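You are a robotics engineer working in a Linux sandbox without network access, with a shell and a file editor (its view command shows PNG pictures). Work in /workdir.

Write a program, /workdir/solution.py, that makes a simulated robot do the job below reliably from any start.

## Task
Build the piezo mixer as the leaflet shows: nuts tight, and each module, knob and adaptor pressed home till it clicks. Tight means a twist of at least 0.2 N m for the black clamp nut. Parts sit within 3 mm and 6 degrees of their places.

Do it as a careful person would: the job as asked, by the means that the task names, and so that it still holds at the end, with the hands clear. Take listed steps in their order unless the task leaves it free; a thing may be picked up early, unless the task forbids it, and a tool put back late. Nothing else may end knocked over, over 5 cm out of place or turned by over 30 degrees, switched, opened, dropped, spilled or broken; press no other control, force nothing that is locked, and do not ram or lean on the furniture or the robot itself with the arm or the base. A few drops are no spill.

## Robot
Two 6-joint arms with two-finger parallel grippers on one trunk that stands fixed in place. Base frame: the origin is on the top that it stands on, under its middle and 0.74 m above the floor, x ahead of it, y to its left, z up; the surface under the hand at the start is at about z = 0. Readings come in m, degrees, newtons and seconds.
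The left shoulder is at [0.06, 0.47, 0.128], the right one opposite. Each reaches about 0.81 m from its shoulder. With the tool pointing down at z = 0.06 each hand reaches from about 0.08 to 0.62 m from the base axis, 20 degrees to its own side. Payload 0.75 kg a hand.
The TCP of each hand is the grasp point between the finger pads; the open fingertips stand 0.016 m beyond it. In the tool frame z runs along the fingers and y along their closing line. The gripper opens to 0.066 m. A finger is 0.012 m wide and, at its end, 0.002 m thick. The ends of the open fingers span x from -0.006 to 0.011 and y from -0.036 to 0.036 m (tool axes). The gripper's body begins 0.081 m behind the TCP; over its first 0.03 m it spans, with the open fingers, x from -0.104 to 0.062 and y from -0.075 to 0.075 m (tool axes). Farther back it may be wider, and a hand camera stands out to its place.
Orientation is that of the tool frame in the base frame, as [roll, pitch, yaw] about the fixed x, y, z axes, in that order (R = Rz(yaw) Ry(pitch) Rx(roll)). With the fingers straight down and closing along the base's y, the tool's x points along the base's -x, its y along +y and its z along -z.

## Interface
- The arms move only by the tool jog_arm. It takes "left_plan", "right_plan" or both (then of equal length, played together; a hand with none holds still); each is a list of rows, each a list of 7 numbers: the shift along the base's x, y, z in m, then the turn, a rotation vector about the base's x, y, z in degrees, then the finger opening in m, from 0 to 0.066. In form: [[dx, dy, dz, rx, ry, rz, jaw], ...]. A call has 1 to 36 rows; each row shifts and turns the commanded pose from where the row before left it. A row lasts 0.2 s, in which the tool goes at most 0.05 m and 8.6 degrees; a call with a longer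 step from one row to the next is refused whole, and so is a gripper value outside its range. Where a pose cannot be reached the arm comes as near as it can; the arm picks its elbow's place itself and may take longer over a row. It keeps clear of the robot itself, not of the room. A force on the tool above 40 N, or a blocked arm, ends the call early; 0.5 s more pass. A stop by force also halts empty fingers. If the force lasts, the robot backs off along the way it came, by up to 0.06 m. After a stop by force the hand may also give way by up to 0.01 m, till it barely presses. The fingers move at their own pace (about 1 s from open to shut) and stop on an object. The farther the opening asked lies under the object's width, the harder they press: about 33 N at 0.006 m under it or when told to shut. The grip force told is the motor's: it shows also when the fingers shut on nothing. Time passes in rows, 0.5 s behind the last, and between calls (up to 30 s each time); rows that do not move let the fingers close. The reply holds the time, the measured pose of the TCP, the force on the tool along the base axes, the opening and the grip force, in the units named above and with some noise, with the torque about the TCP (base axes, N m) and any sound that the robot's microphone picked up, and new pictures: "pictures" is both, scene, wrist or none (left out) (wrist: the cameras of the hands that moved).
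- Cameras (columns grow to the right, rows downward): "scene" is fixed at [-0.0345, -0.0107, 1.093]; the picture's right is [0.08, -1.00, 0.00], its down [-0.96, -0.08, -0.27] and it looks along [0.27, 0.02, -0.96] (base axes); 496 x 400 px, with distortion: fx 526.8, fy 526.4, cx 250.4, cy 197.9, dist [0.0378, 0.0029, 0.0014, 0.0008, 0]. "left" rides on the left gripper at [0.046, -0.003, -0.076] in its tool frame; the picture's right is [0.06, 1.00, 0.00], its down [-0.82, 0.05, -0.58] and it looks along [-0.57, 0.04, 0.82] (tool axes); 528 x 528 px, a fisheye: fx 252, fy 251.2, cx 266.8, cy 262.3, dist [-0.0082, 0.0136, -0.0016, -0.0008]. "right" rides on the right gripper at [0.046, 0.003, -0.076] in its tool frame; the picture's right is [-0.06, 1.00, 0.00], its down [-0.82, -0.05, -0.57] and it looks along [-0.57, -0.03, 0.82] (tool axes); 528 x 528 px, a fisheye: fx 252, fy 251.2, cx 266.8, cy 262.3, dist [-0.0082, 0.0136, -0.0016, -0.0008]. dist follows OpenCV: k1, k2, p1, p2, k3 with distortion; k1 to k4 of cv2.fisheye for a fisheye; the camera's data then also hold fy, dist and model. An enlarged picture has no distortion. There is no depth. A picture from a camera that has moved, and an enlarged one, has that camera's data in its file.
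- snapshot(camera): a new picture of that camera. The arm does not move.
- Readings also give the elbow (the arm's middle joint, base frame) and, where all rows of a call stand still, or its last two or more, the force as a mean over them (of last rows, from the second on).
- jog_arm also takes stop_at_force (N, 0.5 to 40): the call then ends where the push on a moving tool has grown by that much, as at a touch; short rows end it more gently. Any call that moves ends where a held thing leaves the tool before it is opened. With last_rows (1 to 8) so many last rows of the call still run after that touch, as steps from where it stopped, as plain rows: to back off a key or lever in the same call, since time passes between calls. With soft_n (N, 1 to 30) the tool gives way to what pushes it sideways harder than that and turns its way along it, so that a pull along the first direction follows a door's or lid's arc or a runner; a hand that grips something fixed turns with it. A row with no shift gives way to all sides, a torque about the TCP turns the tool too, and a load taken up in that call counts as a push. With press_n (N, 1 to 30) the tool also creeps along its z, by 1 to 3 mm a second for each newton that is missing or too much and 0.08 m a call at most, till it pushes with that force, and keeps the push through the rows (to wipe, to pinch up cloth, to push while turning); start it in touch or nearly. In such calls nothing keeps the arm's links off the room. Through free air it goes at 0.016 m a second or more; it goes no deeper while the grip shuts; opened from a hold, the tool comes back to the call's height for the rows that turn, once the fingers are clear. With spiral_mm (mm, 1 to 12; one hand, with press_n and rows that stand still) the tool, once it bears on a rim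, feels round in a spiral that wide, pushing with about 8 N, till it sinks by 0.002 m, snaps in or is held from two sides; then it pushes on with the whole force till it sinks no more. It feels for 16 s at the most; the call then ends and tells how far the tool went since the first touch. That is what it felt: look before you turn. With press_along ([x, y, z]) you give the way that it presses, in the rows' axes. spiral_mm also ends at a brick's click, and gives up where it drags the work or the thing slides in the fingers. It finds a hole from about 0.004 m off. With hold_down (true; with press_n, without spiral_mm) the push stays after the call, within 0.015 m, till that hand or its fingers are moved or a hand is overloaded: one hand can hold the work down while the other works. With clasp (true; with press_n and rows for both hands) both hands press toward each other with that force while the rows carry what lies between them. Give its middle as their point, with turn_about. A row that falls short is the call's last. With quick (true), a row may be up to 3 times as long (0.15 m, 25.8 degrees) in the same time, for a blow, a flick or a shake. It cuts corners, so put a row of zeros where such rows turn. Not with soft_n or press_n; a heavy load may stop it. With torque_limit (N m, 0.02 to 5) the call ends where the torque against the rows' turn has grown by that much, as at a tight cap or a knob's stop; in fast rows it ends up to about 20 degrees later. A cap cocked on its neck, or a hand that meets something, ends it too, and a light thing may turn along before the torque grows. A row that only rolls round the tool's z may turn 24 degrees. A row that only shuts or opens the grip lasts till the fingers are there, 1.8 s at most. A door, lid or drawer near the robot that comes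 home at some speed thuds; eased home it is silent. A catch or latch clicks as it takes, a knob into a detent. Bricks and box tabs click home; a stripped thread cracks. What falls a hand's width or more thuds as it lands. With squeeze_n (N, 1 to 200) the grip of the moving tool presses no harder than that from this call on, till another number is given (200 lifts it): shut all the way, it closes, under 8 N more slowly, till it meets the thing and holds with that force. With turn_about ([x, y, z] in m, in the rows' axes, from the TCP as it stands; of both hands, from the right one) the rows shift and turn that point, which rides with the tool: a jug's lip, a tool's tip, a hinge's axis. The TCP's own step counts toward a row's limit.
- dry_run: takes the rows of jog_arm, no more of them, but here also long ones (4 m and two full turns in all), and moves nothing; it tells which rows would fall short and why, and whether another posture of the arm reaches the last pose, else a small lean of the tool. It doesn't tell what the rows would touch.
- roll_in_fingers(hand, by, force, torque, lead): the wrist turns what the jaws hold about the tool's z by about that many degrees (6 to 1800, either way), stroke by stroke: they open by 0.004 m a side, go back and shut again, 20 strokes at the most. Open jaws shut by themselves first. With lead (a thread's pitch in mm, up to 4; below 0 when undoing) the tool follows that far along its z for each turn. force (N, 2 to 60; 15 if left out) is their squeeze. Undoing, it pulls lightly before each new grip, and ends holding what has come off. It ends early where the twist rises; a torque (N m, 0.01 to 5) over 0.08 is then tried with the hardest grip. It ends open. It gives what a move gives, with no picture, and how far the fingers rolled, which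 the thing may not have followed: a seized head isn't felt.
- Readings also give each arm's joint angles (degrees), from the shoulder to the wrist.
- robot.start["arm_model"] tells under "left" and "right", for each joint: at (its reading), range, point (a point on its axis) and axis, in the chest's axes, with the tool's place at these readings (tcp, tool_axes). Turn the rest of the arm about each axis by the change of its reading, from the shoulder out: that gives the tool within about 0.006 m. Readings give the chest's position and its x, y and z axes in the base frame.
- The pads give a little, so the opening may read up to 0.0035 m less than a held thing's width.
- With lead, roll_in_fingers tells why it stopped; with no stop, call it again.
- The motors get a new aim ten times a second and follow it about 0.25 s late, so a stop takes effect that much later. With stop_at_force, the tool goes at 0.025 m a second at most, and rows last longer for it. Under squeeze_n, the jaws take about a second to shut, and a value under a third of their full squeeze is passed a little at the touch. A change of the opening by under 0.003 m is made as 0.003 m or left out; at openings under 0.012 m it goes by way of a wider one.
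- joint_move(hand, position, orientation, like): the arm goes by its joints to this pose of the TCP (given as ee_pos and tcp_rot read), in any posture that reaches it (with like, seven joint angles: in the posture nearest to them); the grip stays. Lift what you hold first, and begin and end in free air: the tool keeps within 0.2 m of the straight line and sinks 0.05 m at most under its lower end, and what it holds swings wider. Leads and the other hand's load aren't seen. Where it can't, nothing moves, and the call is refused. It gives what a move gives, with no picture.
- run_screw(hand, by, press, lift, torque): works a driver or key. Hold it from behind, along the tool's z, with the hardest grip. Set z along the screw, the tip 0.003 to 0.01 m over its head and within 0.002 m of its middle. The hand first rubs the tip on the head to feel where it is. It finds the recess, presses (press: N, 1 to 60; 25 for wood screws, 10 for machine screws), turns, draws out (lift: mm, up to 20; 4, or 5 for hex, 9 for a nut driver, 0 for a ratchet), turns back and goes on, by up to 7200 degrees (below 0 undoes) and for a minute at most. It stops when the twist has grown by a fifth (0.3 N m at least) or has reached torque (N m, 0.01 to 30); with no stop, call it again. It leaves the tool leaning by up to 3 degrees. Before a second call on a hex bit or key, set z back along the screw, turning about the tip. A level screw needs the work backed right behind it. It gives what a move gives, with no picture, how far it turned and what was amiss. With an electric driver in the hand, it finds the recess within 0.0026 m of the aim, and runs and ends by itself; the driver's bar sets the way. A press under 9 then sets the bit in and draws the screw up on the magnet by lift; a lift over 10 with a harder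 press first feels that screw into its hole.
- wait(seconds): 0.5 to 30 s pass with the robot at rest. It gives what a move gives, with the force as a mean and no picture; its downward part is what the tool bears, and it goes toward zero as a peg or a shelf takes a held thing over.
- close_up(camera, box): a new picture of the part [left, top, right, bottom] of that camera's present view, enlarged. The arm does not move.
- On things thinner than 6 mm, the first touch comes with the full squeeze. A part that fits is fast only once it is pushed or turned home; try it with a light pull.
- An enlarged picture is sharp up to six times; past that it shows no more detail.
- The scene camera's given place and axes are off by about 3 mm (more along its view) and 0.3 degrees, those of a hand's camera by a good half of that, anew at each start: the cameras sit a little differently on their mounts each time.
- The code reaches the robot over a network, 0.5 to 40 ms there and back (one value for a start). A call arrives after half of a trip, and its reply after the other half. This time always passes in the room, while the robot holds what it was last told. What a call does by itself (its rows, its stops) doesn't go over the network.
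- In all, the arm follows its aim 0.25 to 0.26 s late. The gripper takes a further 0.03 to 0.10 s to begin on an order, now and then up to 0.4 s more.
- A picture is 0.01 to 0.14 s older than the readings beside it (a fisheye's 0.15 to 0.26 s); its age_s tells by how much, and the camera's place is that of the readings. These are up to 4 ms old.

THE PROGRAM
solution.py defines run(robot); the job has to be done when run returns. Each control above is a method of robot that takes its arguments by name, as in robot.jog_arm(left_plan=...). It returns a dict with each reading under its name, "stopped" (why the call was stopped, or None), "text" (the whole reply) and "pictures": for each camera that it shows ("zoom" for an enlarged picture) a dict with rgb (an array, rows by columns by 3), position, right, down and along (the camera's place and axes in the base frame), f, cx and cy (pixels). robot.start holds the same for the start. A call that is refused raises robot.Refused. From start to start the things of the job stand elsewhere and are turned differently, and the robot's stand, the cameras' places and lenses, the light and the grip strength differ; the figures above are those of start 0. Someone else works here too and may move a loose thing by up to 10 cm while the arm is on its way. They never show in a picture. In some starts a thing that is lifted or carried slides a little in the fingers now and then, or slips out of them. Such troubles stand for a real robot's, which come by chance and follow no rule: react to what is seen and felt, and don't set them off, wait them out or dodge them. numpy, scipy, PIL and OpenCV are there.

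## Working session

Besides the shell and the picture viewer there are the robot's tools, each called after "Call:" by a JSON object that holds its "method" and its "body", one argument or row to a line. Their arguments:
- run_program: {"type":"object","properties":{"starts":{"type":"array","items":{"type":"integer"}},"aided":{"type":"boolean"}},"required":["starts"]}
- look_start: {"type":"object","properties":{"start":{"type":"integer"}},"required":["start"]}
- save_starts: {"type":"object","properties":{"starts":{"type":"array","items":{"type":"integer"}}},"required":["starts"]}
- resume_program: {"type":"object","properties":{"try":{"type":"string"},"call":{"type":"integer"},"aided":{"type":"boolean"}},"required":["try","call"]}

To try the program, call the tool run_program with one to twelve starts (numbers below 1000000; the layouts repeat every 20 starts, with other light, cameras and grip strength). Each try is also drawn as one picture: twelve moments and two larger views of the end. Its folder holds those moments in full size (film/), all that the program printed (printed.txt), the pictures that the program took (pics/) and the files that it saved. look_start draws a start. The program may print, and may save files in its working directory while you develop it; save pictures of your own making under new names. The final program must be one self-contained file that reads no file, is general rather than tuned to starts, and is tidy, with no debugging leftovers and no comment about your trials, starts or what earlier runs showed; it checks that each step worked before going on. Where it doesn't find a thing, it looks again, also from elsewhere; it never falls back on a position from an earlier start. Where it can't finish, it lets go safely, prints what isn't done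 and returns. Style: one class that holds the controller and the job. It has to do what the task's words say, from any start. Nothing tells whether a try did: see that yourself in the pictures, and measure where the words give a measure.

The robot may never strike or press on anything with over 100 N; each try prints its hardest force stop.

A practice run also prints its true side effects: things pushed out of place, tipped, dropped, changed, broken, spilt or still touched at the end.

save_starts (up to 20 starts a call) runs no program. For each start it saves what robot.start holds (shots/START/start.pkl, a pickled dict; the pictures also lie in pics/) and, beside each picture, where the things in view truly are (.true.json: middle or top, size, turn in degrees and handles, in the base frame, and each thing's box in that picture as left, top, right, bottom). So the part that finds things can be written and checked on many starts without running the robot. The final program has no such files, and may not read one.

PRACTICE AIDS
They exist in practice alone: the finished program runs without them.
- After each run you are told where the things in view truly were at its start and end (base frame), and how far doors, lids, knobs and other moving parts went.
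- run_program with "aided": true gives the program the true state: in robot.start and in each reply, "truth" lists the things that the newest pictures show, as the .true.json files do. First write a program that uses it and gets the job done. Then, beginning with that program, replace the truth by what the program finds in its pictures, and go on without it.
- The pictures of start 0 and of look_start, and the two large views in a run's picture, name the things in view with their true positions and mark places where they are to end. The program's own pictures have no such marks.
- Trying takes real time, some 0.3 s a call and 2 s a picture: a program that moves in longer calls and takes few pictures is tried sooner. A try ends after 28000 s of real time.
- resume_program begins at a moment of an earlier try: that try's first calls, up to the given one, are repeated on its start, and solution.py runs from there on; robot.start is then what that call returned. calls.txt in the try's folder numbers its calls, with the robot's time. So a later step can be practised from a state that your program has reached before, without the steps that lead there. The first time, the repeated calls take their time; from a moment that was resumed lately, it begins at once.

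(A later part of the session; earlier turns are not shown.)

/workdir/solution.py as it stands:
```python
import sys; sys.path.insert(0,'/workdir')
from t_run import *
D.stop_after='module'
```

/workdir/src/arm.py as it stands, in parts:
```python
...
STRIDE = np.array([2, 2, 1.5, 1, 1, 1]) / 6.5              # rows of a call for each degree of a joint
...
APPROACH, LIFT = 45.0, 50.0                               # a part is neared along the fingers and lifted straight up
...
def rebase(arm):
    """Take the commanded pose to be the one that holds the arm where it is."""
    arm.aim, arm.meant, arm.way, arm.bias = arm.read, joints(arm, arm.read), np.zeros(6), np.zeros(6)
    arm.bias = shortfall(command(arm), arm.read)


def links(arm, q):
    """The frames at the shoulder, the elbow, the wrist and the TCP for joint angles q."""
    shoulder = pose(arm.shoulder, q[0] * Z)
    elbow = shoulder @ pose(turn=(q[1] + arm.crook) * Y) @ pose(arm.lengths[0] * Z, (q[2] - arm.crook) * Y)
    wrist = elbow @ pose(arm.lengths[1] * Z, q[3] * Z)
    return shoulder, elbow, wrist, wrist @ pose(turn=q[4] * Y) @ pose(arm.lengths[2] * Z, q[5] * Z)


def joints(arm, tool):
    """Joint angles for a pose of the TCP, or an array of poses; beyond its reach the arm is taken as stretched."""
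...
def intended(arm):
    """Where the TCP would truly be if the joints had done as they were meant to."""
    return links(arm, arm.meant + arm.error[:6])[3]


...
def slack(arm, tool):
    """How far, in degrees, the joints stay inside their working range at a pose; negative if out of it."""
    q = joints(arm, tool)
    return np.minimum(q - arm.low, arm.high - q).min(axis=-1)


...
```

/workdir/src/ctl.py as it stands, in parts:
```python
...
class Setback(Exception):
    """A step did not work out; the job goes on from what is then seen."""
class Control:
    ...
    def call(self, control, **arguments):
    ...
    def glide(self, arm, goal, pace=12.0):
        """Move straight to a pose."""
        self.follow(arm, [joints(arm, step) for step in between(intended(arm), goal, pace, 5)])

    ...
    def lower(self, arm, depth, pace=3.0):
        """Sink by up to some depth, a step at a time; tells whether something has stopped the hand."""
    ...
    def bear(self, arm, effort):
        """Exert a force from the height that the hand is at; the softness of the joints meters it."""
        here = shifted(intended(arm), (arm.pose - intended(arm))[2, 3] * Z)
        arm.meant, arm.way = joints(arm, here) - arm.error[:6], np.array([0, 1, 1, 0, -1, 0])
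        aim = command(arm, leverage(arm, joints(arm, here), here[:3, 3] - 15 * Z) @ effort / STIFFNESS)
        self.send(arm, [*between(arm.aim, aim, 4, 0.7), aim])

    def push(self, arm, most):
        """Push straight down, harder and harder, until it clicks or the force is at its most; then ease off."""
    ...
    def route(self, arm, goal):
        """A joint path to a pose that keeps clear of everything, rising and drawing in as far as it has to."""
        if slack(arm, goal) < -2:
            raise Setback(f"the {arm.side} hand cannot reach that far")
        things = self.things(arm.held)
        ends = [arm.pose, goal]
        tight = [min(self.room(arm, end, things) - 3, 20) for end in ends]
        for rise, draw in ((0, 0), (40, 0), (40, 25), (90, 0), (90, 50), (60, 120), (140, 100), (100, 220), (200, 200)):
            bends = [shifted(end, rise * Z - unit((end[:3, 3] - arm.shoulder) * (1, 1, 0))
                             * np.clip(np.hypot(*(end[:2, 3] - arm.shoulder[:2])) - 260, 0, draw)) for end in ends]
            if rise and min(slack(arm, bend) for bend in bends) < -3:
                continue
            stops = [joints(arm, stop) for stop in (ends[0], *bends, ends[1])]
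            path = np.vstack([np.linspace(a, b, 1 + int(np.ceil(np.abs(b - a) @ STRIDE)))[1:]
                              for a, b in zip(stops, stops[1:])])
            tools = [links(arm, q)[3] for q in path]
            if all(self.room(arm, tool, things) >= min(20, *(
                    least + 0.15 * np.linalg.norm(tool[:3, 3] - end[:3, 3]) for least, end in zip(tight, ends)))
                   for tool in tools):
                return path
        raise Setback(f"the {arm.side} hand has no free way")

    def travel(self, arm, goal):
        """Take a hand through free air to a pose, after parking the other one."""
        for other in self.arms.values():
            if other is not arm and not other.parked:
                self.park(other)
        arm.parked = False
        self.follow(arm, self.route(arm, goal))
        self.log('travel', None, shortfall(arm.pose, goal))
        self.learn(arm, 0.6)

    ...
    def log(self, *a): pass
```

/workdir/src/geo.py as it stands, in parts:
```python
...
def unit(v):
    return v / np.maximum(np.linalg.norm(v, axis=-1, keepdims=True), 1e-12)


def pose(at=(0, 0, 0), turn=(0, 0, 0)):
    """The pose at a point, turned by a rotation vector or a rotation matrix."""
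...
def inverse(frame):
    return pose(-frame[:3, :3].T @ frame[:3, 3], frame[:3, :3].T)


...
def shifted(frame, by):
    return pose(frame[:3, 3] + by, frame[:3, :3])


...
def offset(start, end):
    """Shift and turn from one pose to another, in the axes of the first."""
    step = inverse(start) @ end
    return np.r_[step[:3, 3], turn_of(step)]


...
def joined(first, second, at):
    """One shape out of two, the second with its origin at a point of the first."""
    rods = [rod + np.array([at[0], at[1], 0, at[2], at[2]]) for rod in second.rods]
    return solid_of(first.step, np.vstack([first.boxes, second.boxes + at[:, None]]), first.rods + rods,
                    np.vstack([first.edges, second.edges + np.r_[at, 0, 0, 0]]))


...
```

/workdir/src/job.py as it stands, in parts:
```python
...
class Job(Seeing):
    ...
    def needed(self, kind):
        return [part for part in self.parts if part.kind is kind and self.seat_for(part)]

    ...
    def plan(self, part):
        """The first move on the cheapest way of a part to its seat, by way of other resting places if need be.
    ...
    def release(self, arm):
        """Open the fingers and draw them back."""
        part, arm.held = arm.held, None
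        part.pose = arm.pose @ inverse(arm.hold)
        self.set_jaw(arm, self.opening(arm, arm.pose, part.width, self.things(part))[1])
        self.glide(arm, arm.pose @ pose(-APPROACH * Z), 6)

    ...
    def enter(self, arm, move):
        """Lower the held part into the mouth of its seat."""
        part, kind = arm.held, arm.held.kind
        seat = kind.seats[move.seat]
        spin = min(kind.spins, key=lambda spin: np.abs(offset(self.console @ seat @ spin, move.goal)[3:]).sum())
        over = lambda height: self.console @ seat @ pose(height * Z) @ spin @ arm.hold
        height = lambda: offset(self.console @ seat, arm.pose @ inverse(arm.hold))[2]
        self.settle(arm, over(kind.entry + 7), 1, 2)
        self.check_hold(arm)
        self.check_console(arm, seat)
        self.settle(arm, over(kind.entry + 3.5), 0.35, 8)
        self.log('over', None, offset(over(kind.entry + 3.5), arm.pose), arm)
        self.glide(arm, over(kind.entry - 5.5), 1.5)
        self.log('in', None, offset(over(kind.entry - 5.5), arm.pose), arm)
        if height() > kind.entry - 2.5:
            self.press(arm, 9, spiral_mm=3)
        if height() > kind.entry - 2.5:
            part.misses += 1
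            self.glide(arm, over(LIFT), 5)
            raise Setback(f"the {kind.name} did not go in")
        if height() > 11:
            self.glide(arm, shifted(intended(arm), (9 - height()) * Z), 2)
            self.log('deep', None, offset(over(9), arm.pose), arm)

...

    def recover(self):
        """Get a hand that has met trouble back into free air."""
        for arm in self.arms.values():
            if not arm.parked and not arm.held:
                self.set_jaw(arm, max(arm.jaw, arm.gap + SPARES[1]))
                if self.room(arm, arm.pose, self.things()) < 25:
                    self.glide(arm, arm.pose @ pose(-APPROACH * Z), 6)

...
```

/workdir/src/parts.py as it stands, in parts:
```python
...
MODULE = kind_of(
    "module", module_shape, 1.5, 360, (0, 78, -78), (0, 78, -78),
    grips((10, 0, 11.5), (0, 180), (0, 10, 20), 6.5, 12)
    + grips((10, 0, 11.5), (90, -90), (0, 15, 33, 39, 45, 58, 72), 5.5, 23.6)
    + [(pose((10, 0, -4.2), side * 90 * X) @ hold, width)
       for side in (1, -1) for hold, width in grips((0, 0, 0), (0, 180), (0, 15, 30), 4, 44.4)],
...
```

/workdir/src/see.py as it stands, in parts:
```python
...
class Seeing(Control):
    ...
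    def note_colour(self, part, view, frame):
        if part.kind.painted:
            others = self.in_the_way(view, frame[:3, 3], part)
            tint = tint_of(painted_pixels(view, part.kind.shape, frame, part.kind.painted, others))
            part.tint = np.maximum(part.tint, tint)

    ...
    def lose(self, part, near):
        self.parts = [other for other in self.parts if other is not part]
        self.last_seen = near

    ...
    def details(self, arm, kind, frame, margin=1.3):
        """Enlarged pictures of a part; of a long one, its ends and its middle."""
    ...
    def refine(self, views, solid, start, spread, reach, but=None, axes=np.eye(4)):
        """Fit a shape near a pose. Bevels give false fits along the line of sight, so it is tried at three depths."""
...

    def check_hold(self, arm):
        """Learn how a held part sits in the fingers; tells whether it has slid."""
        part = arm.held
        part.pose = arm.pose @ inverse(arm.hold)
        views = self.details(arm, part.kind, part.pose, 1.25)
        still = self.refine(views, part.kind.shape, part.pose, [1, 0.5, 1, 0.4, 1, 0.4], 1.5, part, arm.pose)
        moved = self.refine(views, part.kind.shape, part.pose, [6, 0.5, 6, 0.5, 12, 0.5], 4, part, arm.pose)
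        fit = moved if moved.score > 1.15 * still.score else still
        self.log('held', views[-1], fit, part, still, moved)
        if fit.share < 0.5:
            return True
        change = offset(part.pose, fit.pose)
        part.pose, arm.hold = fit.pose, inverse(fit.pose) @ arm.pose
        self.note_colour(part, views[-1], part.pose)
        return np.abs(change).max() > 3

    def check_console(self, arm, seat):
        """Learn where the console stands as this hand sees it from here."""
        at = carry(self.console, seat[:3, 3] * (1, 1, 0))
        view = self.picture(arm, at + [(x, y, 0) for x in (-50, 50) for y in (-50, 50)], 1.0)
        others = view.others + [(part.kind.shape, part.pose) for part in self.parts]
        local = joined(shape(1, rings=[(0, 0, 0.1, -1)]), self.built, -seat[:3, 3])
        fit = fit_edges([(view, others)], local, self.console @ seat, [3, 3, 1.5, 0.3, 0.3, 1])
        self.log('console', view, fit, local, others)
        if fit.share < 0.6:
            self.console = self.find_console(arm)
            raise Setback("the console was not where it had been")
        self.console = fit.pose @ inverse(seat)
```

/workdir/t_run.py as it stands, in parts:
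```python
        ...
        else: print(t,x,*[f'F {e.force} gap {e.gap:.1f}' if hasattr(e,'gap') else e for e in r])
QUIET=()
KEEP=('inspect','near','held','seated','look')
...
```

```bash
cd /workdir; python - <<'EOF'
from tmp.ed import *
cut('see.py','    def check_hold','    def check_console','''    def fit_held(self, views, part, tool):
        """Fit a held part where it was in the fingers, or where it may have slid or swung between their pads."""
        still = self.refine(views, part.kind.shape, part.pose, [1, 0.5, 1, 0.4, 1, 0.4], 1.5, part, tool)
        pads, down = tool @ pose(10 * Z), unit(tool[2, :3] * (-1, 0, -1))
        starts = [pads @ pose(slide * down, swing * Y) @ inverse(pads) @ part.pose
                  for slide, swing in ((0, 0), (3, 0), (6, 0), (9, 0), (3, 8), (3, -8))]
        moved = max((self.refine(views, part.kind.shape, start, [4, 0.5, 4, 0.5, 8, 0.5], 2.5, part, tool)
                     for start in starts), key=lambda fit: fit.score)
        self.log('held', views[-1], moved if moved.score > 1.15 * still.score else still, part, still, moved)
        return moved if moved.score > 1.15 * still.score else still

    def check_hold(self, arm):
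        """Learn how a held part sits in the fingers; tells whether it has slid."""
        part = arm.held
        part.pose = arm.pose @ inverse(arm.hold)
        views = self.details(arm, part.kind, part.pose, 1.25)
        fit = self.fit_held(views, part, arm.pose)
        if fit.share < 0.5:
            part.misses += 1
            return True
        change = offset(part.pose, fit.pose)
        part.pose, arm.hold = fit.pose, inverse(fit.pose) @ arm.pose
        self.note_colour(part, views[-1], part.pose)
        return np.abs(change).max() > 3

''')
cut('ctl.py','        tight = [','    def travel','''        tight = [min(self.room(arm, end, things) - 3, 20) for end in ends]
        best = -6, None
        for rise, draw in ((0, 0), (40, 0), (40, 25), (90, 0), (90, 50), (10, 60), (60, 120), (140, 100), (10, 150),
                           (100, 220), (200, 200)):
            bends = [shifted(end, rise * Z - unit((end[:3, 3] - arm.shoulder) * (1, 1, 0))
                             * np.clip(np.hypot(*(end[:2, 3] - arm.shoulder[:2])) - 260, 0, draw)) for end in ends]
            if best[0] >= 0 or rise and min(slack(arm, bend) for bend in bends) < -3:
                continue
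            stops = [joints(arm, stop) for stop in (ends[0], *bends, ends[1])]
            path = np.vstack([np.linspace(a, b, 1 + int(np.ceil(np.abs(b - a) @ STRIDE)))[1:]
                              for a, b in zip(stops, stops[1:])])
            spare = 0
            for tool in (links(arm, q)[3] for q in path):
                if spare > best[0]:
                    room = self.room(arm, tool, things)
                    wanted = min(20, *(least + 0.15 * np.linalg.norm((tool - end)[:3, 3]) for least, end in zip(tight, ends)))
                    spare = min(spare, room - wanted if room > min(*tight, 4) else -np.inf)
            if spare > best[0]:
                best = spare, path
        if best[1] is None:
            raise Setback(f"the {arm.side} hand has no free way")
        return best[1]

''')
EOF
cat > tmp/h1.py <<'EOF'
import sys; sys.path.insert(0,'/workdir')
from tmp.ck import *
import time
run=sys.argv[1]; c=ck(run,'*')
for f in sorted(glob.glob(f'/workdir/runs/{run}/view_*_held.pkl')):
    n=int(f.split('_')[-2])
    if len(sys.argv)>2 and n not in eval(sys.argv[2]): continue
    v=vw(run,n,'held'); c.console,c.built,c.parts,c.mat=v.console,v.built,v.parts,v.mat
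    v.view.soft=cv2.GaussianBlur(v.view.rgb.astype(np.float32),(0,0),0.9); t=time.time()
    tool=v.view.others[0][1]; fit=c.fit_held([v.view],v.part,tool)
    print(n,nm(v.part),'old %.2f'%v.fit.share,offset(v.part.pose,v.fit.pose),'new %.2f'%fit.share,offset(v.part.pose,fit.pose),'%.1fs'%(time.time()-t))
EOF
python tmp/h1.py 033_start4; python - <<'EOF'
from tmp.ck import *
c=ck('033_start14',317); p=c.needed(MODULE)[0]; m=c.plan(p); print(len(c.route(m.arm,p.pose@m.hold@pose(-APPROACH*Z))))
EOF
```

```text
234 yellow module old 0.68 [-0.82  0.62 -0.05 -0.14  0.15  0.18] new 0.68 [-0.82  0.62 -0.05 -0.14  0.15  0.18] 0.2s
237 yellow module old 0.73 [ 0.1  -0.22  0.   -0.06  0.08  0.01] new 0.73 [ 0.1  -0.22  0.   -0.06  0.08  0.01] 0.3s
241 yellow module old 0.71 [ 0.07  0.07  0.18 -0.07  0.01 -0.02] new 0.71 [ 0.07  0.07  0.18 -0.07  0.01 -0.02] 0.3s
263 blue module old 0.64 [-0.65  1.57 -0.36 -0.71  0.28  0.21] new 0.65 [-0.65  1.57 -0.38 -0.7   0.29  0.21] 0.2s
266 blue module old 0.71 [-0.3   0.09 -0.14 -0.2   0.05 -0.11] new 0.71 [-0.3   0.09 -0.14 -0.2   0.05 -0.11] 0.3s
269 blue module old 0.69 [ 0.14 -0.16  0.28 -0.04 -0.15  0.  ] new 0.69 [ 0.14 -0.16  0.28 -0.04 -0.15  0.  ] 0.3s
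295 green module old 0.84 [-0.22  0.02 -0.26 -0.09  0.01  0.03] new 0.84 [-0.22  0.02 -0.26 -0.09  0.01  0.03] 0.3s
298 green module old 0.77 [ 0.02  0.17 -2.43  0.11 -0.24 -0.14] new 0.77 [ 0.02  0.17 -2.43  0.11 -0.24 -0.14] 0.3s
302 green module old 0.74 [ 0.03 -0.01  0.   -0.05 -0.09  0.04] new 0.74 [ 0.03 -0.01  0.   -0.05 -0.09  0.04] 0.3s
327 white module old 0.67 [-0.32  0.12  0.1  -0.26  0.18  0.06] new 0.67 [-0.32  0.12  0.1  -0.26  0.18  0.06] 0.3s
329 white module old 0.55 [ 0.14 -0.35 -0.22 -0.04  0.17  0.02] new 0.55 [ 0.14 -0.35 -0.22 -0.04  0.17  0.02] 0.3s
350 white module old 0.72 [-1.08 -0.02  0.27  0.21  0.22  0.16] new 0.72 [-1.08 -0.02  0.27  0.21  0.22  0.16] 0.2s
353 white module old 0.31 [ 0.13 -2.06  3.03  2.19 -0.03 -0.14] new 0.62 [ 0.24 -0.23 -5.51 -0.04 -0.02 -0.02] 0.3s
355 white module old 0.49 [ 0.38 -1.3  -0.2   2.49  0.02 -0.09] new 0.62 [ 0.34 -0.11 -5.75  0.   -0.02 -0.01] 0.3s
357 white module old 0.51 [-0.64 -0.73 -2.15  2.46  0.04 -0.09] new 0.62 [ 0.41 -0.07 -5.71 -0.06 -0.04 -0.01] 0.3s
361 white module old 0.54 [-0.49 -0.4   1.32  0.16  0.11  0.08] new 0.63 [ 0.85  0.34 -3.27 -2.15 -0.17  0.05] 0.3s
389 red module old 0.81 [ 0.41 -0.57  0.52 -2.96 -0.11 -0.3 ] new 0.81 [ 0.41 -0.57  0.52 -2.95 -0.11 -0.3 ] 0.2s
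392 red module old 0.78 [-0.59 -0.47 -0.31 -0.42  0.18 -0.07] new 0.78 [-0.59 -0.47 -0.31 -0.42  0.18 -0.07] 0.2s
410 red module old 0.73 [-0.52 -0.49 -0.18 -1.84  0.29  0.02] new 0.73 [-0.52 -0.49 -0.18 -1.84  0.29  0.02] 0.2s
413 red module old 0.71 [ 0.54  0.36 -4.72 -1.23 -0.49 -0.45] new 0.72 [ 0.62  0.2  -4.84 -1.1  -0.42 -0.03] 0.4s
415 red module old 0.71 [ 0.35 -0.29  0.11 -0.01 -0.15 -0.05] new 0.71 [ 0.35 -0.29  0.11 -0.01 -0.15 -0.05] 0.4s
419 red module old 0.69 [-0.25  0.37 -0.01 -0.   -0.05  0.04] new 0.69 [-0.25  0.37 -0.01 -0.   -0.05  0.04] 0.4s
71
```

```bash
cd /workdir; python - <<'EOF'
from tmp.ed import *
cut('job.py','        if height() > 11:','    def recover','''        if height() > 12:
            self.glide(arm, shifted(intended(arm), (11 - height()) * Z), 2)
            self.log('deep', None, offset(over(11), arm.pose), arm)

    def tighten(self, arm):
        """Run a nut down its stud; tells whether it came tight."""
        self.lower(arm, 12)
        for _ in range(5):
            reply = self.call("roll_in_fingers", hand=arm.side, by=1800, lead=1, force=15, torque=0.35)
            rebase(arm)
            self.log('roll', None, reply["text"].split("\\n")[-6:], offset(self.console @ NUT.seats["left"], arm.pose @ inverse(arm.hold)), arm)
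            if reply["stopped"]:
                return True
        return False

    def send_home(self, arm, name):
        """Press, lay or screw the held part home, let go of it and see whether it sits right."""
        part, kind = arm.held, arm.held.kind
        seat = kind.seats[name]
        if kind is NUT:
            part.fast = self.tighten(arm)
        elif kind is BAR:
            part.fast = self.lower(arm, 20)
            self.bear(arm, np.zeros(3))
        else:
            self.push(arm, kind.push)
            part.fast = self.clicked
        self.log('home', None, offset(self.console @ seat, arm.pose @ inverse(arm.hold)), arm)
        self.release(arm)
        self.check_console(arm, seat)
        views = self.details(arm, kind, part.pose)
        fit = max((self.refine(views, kind.shape, self.console @ seat @ pose(height * Z), [0.4, 0.4, 3, 1, 1, 1], 1.5, part)
                   for height in (-4, 0, 4, 8)), key=lambda fit: fit.score)
        miss = offset(self.console @ seat, fit.pose)
        self.log('seated', views[-1], fit, part, miss)
        self.built = joined(self.built, kind.rough, seat[:3, 3])
        self.lose(part, part.pose[:3, 3])
        del self.unfilled[kind.name][name]

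''')
sub('/workdir/t_run.py',"QUIET=()","QUIET=('travel','settle')")
EOF
sed -i "s/D.stop_after=.*/D.stop_after=None/" solution.py; python -c "import solution"; ls runs/033_start4/ck_4*
```

```text
runs/033_start4/ck_400_947.9.pkl
runs/033_start4/ck_409_970.5.pkl
runs/033_start4/ck_412_983.7.pkl
```

Call:
{"method": "resume_program", "body": {
  "try": "033_start4",
  "call": 412
}}

```text
start 4: the program ran to its end; ended at 6291 s after 1983 calls; force stops 0; side effects: none; picture: runs/034_start4/film.png
truly, at the start (base frame, m): locking bar middle [0.448, -0.04, 0.021], turned -90.0 degrees; red module middle [0.427, 0.324, 0.016], turned 80.0 degrees; yellow module middle [0.37, -0.205, 0.032], turned -94.0 degrees; green module middle [0.37, 0.195, 0.032], turned -88.0 degrees; blue module middle [0.371, -0.27, 0.032], turned -90.0 degrees; white module middle [0.37, 0.13, 0.032], turned -86.0 degrees; red gain knob middle [0.255, 0.356, 0.009], turned 178.0 degrees; yellow gain knob middle [0.31, 0.324, 0.009], turned -54.0 degrees; green gain knob middle [0.192, -0.232, 0.018], turned -42.0 degrees; blue gain knob middle [0.221, 0.262, 0.018], turned 10.0 degrees; white master knob middle [0.335, -0.313, 0.018], turned 120.0 degrees; gold jack adaptor middle [0.199, 0.026, 0.041], turned -88.0 degrees; gold jack adaptor middle [0.199, -0.018, 0.041], turned -89.0 degrees; gold jack adaptor middle [0.199, -0.062, 0.041], turned -91.0 degrees; gold jack adaptor middle [0.199, -0.106, 0.041], turned -91.0 degrees; black clamp nut middle [0.427, -0.344, 0.016], turned 58.0 degrees
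truly, at the end (base frame, m): locking bar middle [0.381, -0.039, 0.055], turned 90.0 degrees; red module middle [0.344, 0.032, 0.042], turned -89.0 degrees; yellow module middle [0.345, -0.004, 0.042], turned -90.0 degrees; green module middle [0.345, -0.04, 0.042], turned -89.0 degrees; blue module middle [0.345, -0.076, 0.042], turned -90.0 degrees; white module middle [0.345, -0.112, 0.042], turned -89.0 degrees; red gain knob middle [0.319, 0.032, 0.059], turned -177.0 degrees; yellow gain knob middle [0.319, -0.004, 0.059], turned -34.0 degrees; green gain knob middle [0.319, -0.04, 0.059], turned -107.0 degrees; blue gain knob middle [0.099, 0.071, 0.009], turned 33.0 degrees; white master knob middle [0.319, -0.112, 0.059], turned 97.0 degrees; gold jack adaptor middle [0.199, 0.026, 0.041], turned -88.0 degrees; gold jack adaptor middle [0.199, -0.018, 0.041], turned -89.0 degrees; gold jack adaptor middle [0.199, -0.062, 0.041], turned -91.0 degrees; gold jack adaptor middle [0.199, -0.106, 0.041], turned -91.0 degrees; black clamp nut middle [0.38, 0.067, 0.071], turned 46.0 degrees
983.7
loaded /workdir/runs/033_start4/ck_412_983.7.pkl
Trying again: the console is not to be seen.
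Trying again: the console is not to be seen.
Trying again: the console is not to be seen.
Trying again: the console is not to be seen.
Trying again: the console is not to be seen.
Trying again: the console is not to be seen.
Trying again: the console is not to be seen.
Trying again: the console is not to be seen.
Trying again: the console is not to be seen.
Trying again: the console is not to be seen.
Trying again: the console is not to be seen.
Trying again: the console is not to be seen.
end calls 2395 cpu 307 left {'knob': ['blue'], 'adaptor': ['IN 1', 'IN 2', 'IN 3', 'IN 4']}
```

```bash
cd /workdir; cut -c1-420 runs/034_start4/log.txt | grep -v checkpoint | head -90
```

```text
[412] move red module left w23.6 tilt 2->4 cost 12 red
[414] held red module 0.72/106 [346.5  28.2  97.2] tilt 1 yaw 0 d [ 0.17 -0.12  0.02  0.02 -0.13  0.09] 0.72/106 0.72/110
[415] console 0.71 [ 2.36  0.35 -0.83 -0.43 -0.06  0.17]
[418] held red module 0.70/97 [348.8  30.1  78.3] tilt 1 yaw 0 d [ 0.15  0.19  0.16 -0.11 -0.17 -0.1 ] 0.70/97 0.72/107
[419] console 0.72 [-0.41  0.29  0.08 -0.17  0.04 -0.22]
[424] over [ 0.12  0.41 -0.06 -0.07 -0.04  0.04] F [ 1.4 -0.3  1.5] gap 23.2
[425] in [ 0.3  -0.52 -0.25  0.04  0.07 -0.09] F [ 1.  -1.8  1.3] gap 23.2
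[426] deep [-0.2  -0.03 -2.27 -0.06  0.08 -0.18] F [-0.1 -0.7  3.8] gap 23.2
[427] push [-0.04 -0.28 -8.  ] F [-2.6  4.9  5.1] gap 23.2
[428] push [ -1.08   1.68 -12.  ] F [ 5.9 -6.4 10.6] gap 23.2
[429] jog_arm {} heard: snap
[429] push [  1.28  -0.88 -16.  ] F [ 3.  -6.  19.2] gap 23.2
[430] push [  1.28  -0.88 -16.  ] F [ 2.3 -3.9 21.1] gap 23.2
[431] eased [  1.28  -0.88 -16.  ] F [-4.7  7.4  2.9] gap 23.2
[431] home [ 0.64  0.52 -0.42  0.4  -0.17  0.23] F [-4.7  7.4  2.9] gap 23.2
[434] console 0.71 [ 0.88 -0.42  1.05 -0.07  0.    0.17]
[435] seated red module 0.76/145 [348.6  30.4  46.7] tilt 0 yaw 1 d [-0.1  -0.44  1.86 -0.3   0.37 -0.05] [-0.13  0.42  0.48  0.17  0.2   0.02]
[435] move locking bar right w14 tilt 0->0 cost 20 only
[443] near locking bar 0.86/179 [452.3 -42.4  25.5] tilt 1 yaw 0 d [ 0.66 -0.45 -0.53 -0.15 -0.54  0.05]
[446] at [ 0.28  0.6  -2.3  -0.11  0.1   0.06] F [1.7 2.  1.1] gap 28.1
[447] shut [ 0.07 -0.14  0.32  0.2  -0.09  0.06] F [-5.5 -5.9  0.2] gap 13.3
[450] held locking bar 0.85/101 [455.8 -42.3  80.4] tilt 1 yaw -0 d [ 1.87 -0.5   0.27  0.36  0.02 -0.04] 0.30/4 0.85/101
[450] move locking bar right w14 tilt 1->1 cost 15 only
[454] held locking bar 0.85/90 [386.  -40.8 113.7] tilt 0 yaw -179 d [-0.91 -0.03  1.34 -0.17  0.03  0.13] 0.85/90 0.88/102
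[455] console 0.57 [-0.96 -0.37  0.63  0.25  0.15  0.13]
Trying again: the console is not to be seen.
[461] move locking bar right w14 tilt 6->0 cost 16 only
[464] held locking bar 0.84/87 [386.  -40.3 112.7] tilt 1 yaw -180 d [-0.26  0.1   0.16  0.01  0.03 -0.08] 0.84/87 0.85/93
[465] console 0.60 [-0.89 -0.52  0.49  0.18  0.07  0.17]
Trying again: the console is not to be seen.
[471] move locking bar right w14 tilt 6->0 cost 16 only
[474] held locking bar 0.87/98 [386.4 -41.2 113.2] tilt 1 yaw -180 d [ 0.05  0.08 -0.2   0.05  0.02 -0.05] 0.87/98 0.87/102
[475] console 0.60 [-0.83 -0.42  0.4   0.14  0.09  0.14]
Trying again: the console is not to be seen.
[481] move locking bar right w14 tilt 6->0 cost 16 only
[484] held locking bar 0.84/86 [386.  -41.3 110. ] tilt 0 yaw -180 d [ 0.23  0.02  0.03 -0.2   0.02  0.07] 0.84/86 0.86/95
[485] console 0.59 [-1.03 -0.41  0.51  0.22  0.12  0.14]
Trying again: the console is not to be seen.
[491] move locking bar right w14 tilt 6->0 cost 16 only
[494] held locking bar 0.86/92 [384.7 -42.  112.3] tilt 1 yaw -180 d [ 0.    0.1   0.07  0.05  0.02 -0.08] 0.86/92 0.87/96
[495] console 0.48 [-1.06 -0.45  0.34  0.23  0.22  0.12]
Trying again: the console is not to be seen.
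[501] move locking bar right w14 tilt 6->0 cost 15 only
[504] held locking bar 0.87/95 [385.  -42.6 110.5] tilt 0 yaw -180 d [ 0.25  0.02  0.11 -0.05  0.01  0.03] 0.87/95 0.86/95
[505] console 0.61 [-2.03 -0.27  0.22  0.12 -0.02 -0.23]
[509] held locking bar 0.86/91 [383.3 -42.1 102.5] tilt 1 yaw -180 d [-0.46  0.11 -0.06  0.09  0.02  0.03] 0.86/91 0.87/98
[510] console 0.59 [ 0.17  0.16 -0.31  0.09  0.02  0.04]
Trying again: the console is not to be seen.
[516] move locking bar right w14 tilt 6->0 cost 15 only
[519] held locking bar 0.85/90 [383.3 -40.9 111.3] tilt 0 yaw -180 d [ 0.38  0.04  0.14 -0.23  0.01 -0.03] 0.85/90 0.87/99
[520] console 0.60 [ 0.09  0.24 -0.28  0.06  0.11 -0.05]
Trying again: the console is not to be seen.
[526] move locking bar right w14 tilt 6->0 cost 15 only
[529] held locking bar 0.86/93 [383.3 -42.1 110.3] tilt 0 yaw 180 d [-0.39  0.07  0.08  0.02  0.    0.04] 0.86/93 0.88/101
[530] console 0.62 [ 0.08  0.23 -0.07  0.04  0.05 -0.02]
[534] held locking bar 0.87/96 [383.9 -41.5  99.3] tilt 0 yaw -180 d [ 0.05  0.08 -0.37  0.04  0.01 -0.04] 0.87/96 0.88/103
[535] console 0.64 [ 0.14 -0.16 -0.    0.08  0.09  0.05]
[538] over [-0.19 -0.28  0.81 -0.06  0.05  0.01] F [1.5 1.5 0.8] gap 13.3
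[539] in [-0.01 -0.82 -0.89 -0.05  0.05  0.05] F [1.2 1.  1.2] gap 13.3
[540] deep [ 0.96 -0.1   2.3  -0.17  0.15 -0.09] F [0.9 1.6 1.6] gap 13.3
[541] lower 1.8 F [0.  0.6 0.5] gap 13.3
[542] lower 0.4 F [0.3 0.2 1. ] gap 13.3
[543] lower -0.1 F [0.9 0.6 0.7] gap 13.3
[544] lower 2.3 F [ 3.9  4.4 11.7] gap 13.3
[545] home [  -0.13   -0.93   -0.41   -0.1     0.08 -179.82] F [ 0.1 -1.2  5.7] gap 13.3
[548] console 0.66 [ 0.14 -0.2   0.08 -0.   -0.02 -0.08]
[550] seated locking bar 0.80/120 [384.1 -42.4  61.6] tilt 0 yaw 0 d [ -0.75  -0.68   0.55  -0.01  -0.2  179.82] [ 0.48  0.03  0.03 -0.07  0.09  0.08]
[550] move clamp nut right w25.6 tilt 3->0 cost 15 right
[554] near clamp nut 0.81/77 [ 280.5 -338.4    6.8] tilt 1 yaw -97 d [-1.03  0.07  0.47 -2.56 -1.39 -0.05]
[556] at [ 0.54 -1.46 -0.89  0.16 -0.02  0.02] F [0.8 0.2 2.6] gap 32.3
[557] shut [ 0.77 -2.08 -0.08  0.25  0.09  0.01] F [-0.3  0.4  6.7] gap 24.3
[559] held clamp nut 0.37/6 [ 284.2 -339.8   54.3] tilt 5 yaw -98 d [-0.92  2.81 -5.2   4.85 -0.18  0.02] 0.28/2 0.37/6
[559] move clamp nut right w25.6 tilt 1->0 cost 12 right
[561] held clamp nut 0.52/16 [ 384.8 -146.5  110.5] tilt 1 yaw -120 d [-1.45 -0.88 -1.11  0.6   0.69  0.01] 0.32/3 0.52/16
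[562] console 0.57 [-1.6   0.49 -1.33 -0.32  0.03  0.25]
Trying again: the console is not to be seen.
[568] move clamp nut right w25.6 tilt 6->1 cost 13 right
[570] held clamp nut 0.79/57 [ 382.8 -149.1  113.8] tilt 1 yaw -15 d [-0.42 -0.5   1.4  -0.99  0.48  0.  ] 0.71/43 0.79/57
[571] console 0.59 [-1.42  0.1  -1.22 -0.23 -0.02  0.17]
Trying again: the console is not to be seen.
[577] move clamp nut right w25.6 tilt 6->0 cost 12 right
[579] held clamp nut 0.78/53 [ 384.3 -148.3  113.3] tilt 0 yaw -15 d [-0.05  0.18  0.09 -0.02  0.03  0.  ] 0.78/53 0.79/59
[580] console 0.60 [-1.4   0.25 -1.22 -0.21  0.03  0.25]
[582] held clamp nut 0.78/54 [ 383.2 -147.6   84.8] tilt 0 yaw -15 d [-0.27  0.08  0.06  0.08 -0.05 -0.  ] 0.78/54 0.77/56
[583] console 0.59 [-1.11  0.41 -1.11 -0.04 -0.03  0.06]
Trying again: the console is not to be seen.
[589] move clamp nut right w25.6 tilt 6->0 cost 12 right
[591] held clamp nut 0.76/51 [ 383.  -148.6  113.4] tilt 0 yaw -15 d [ 0.06 -0.18 -0.09 -0.04  0.08 -0.  ] 0.76/51 0.78/53
[592] console 0.57 [-0.12  0.12 -0.2  -0.06  0.06  0.02]
Trying again: the console is not to be seen.
```

```bash
cd /workdir && wc -l src/*.py t_run.py && wc -l runs/034_start4/log.txt && ls runs/034_start4 | head -30
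```

```text
  137 src/arm.py
  283 src/ctl.py
  416 src/geo.py
  262 src/job.py
  172 src/parts.py
  215 src/see.py
   75 t_run.py
 1560 total
983 runs/034_start4/log.txt
calls.txt
ck_1001_2703.3.pkl
ck_1040_2802.5.pkl
ck_1078_2901.9.pkl
ck_1115_3004.5.pkl
ck_1162_3112.2.pkl
ck_1200_3213.9.pkl
ck_1239_3321.6.pkl
ck_1283_3426.3.pkl
ck_1323_3531.5.pkl
ck_1361_3630.0.pkl
ck_1396_3725.9.pkl
ck_1434_3826.9.pkl
ck_1472_3926.9.pkl
ck_1507_4023.0.pkl
ck_1542_4119.9.pkl
ck_1580_4217.7.pkl
ck_1621_4323.8.pkl
ck_1658_4427.4.pkl
ck_1697_4527.3.pkl
ck_1730_4617.6.pkl
ck_1772_4710.9.pkl
ck_1813_4793.6.pkl
ck_1851_4891.0.pkl
ck_1886_4988.0.pkl
ck_1926_5092.1.pkl
ck_1967_5195.1.pkl
ck_2005_5296.1.pkl
ck_2040_5393.8.pkl
ck_2084_5502.0.pkl
```

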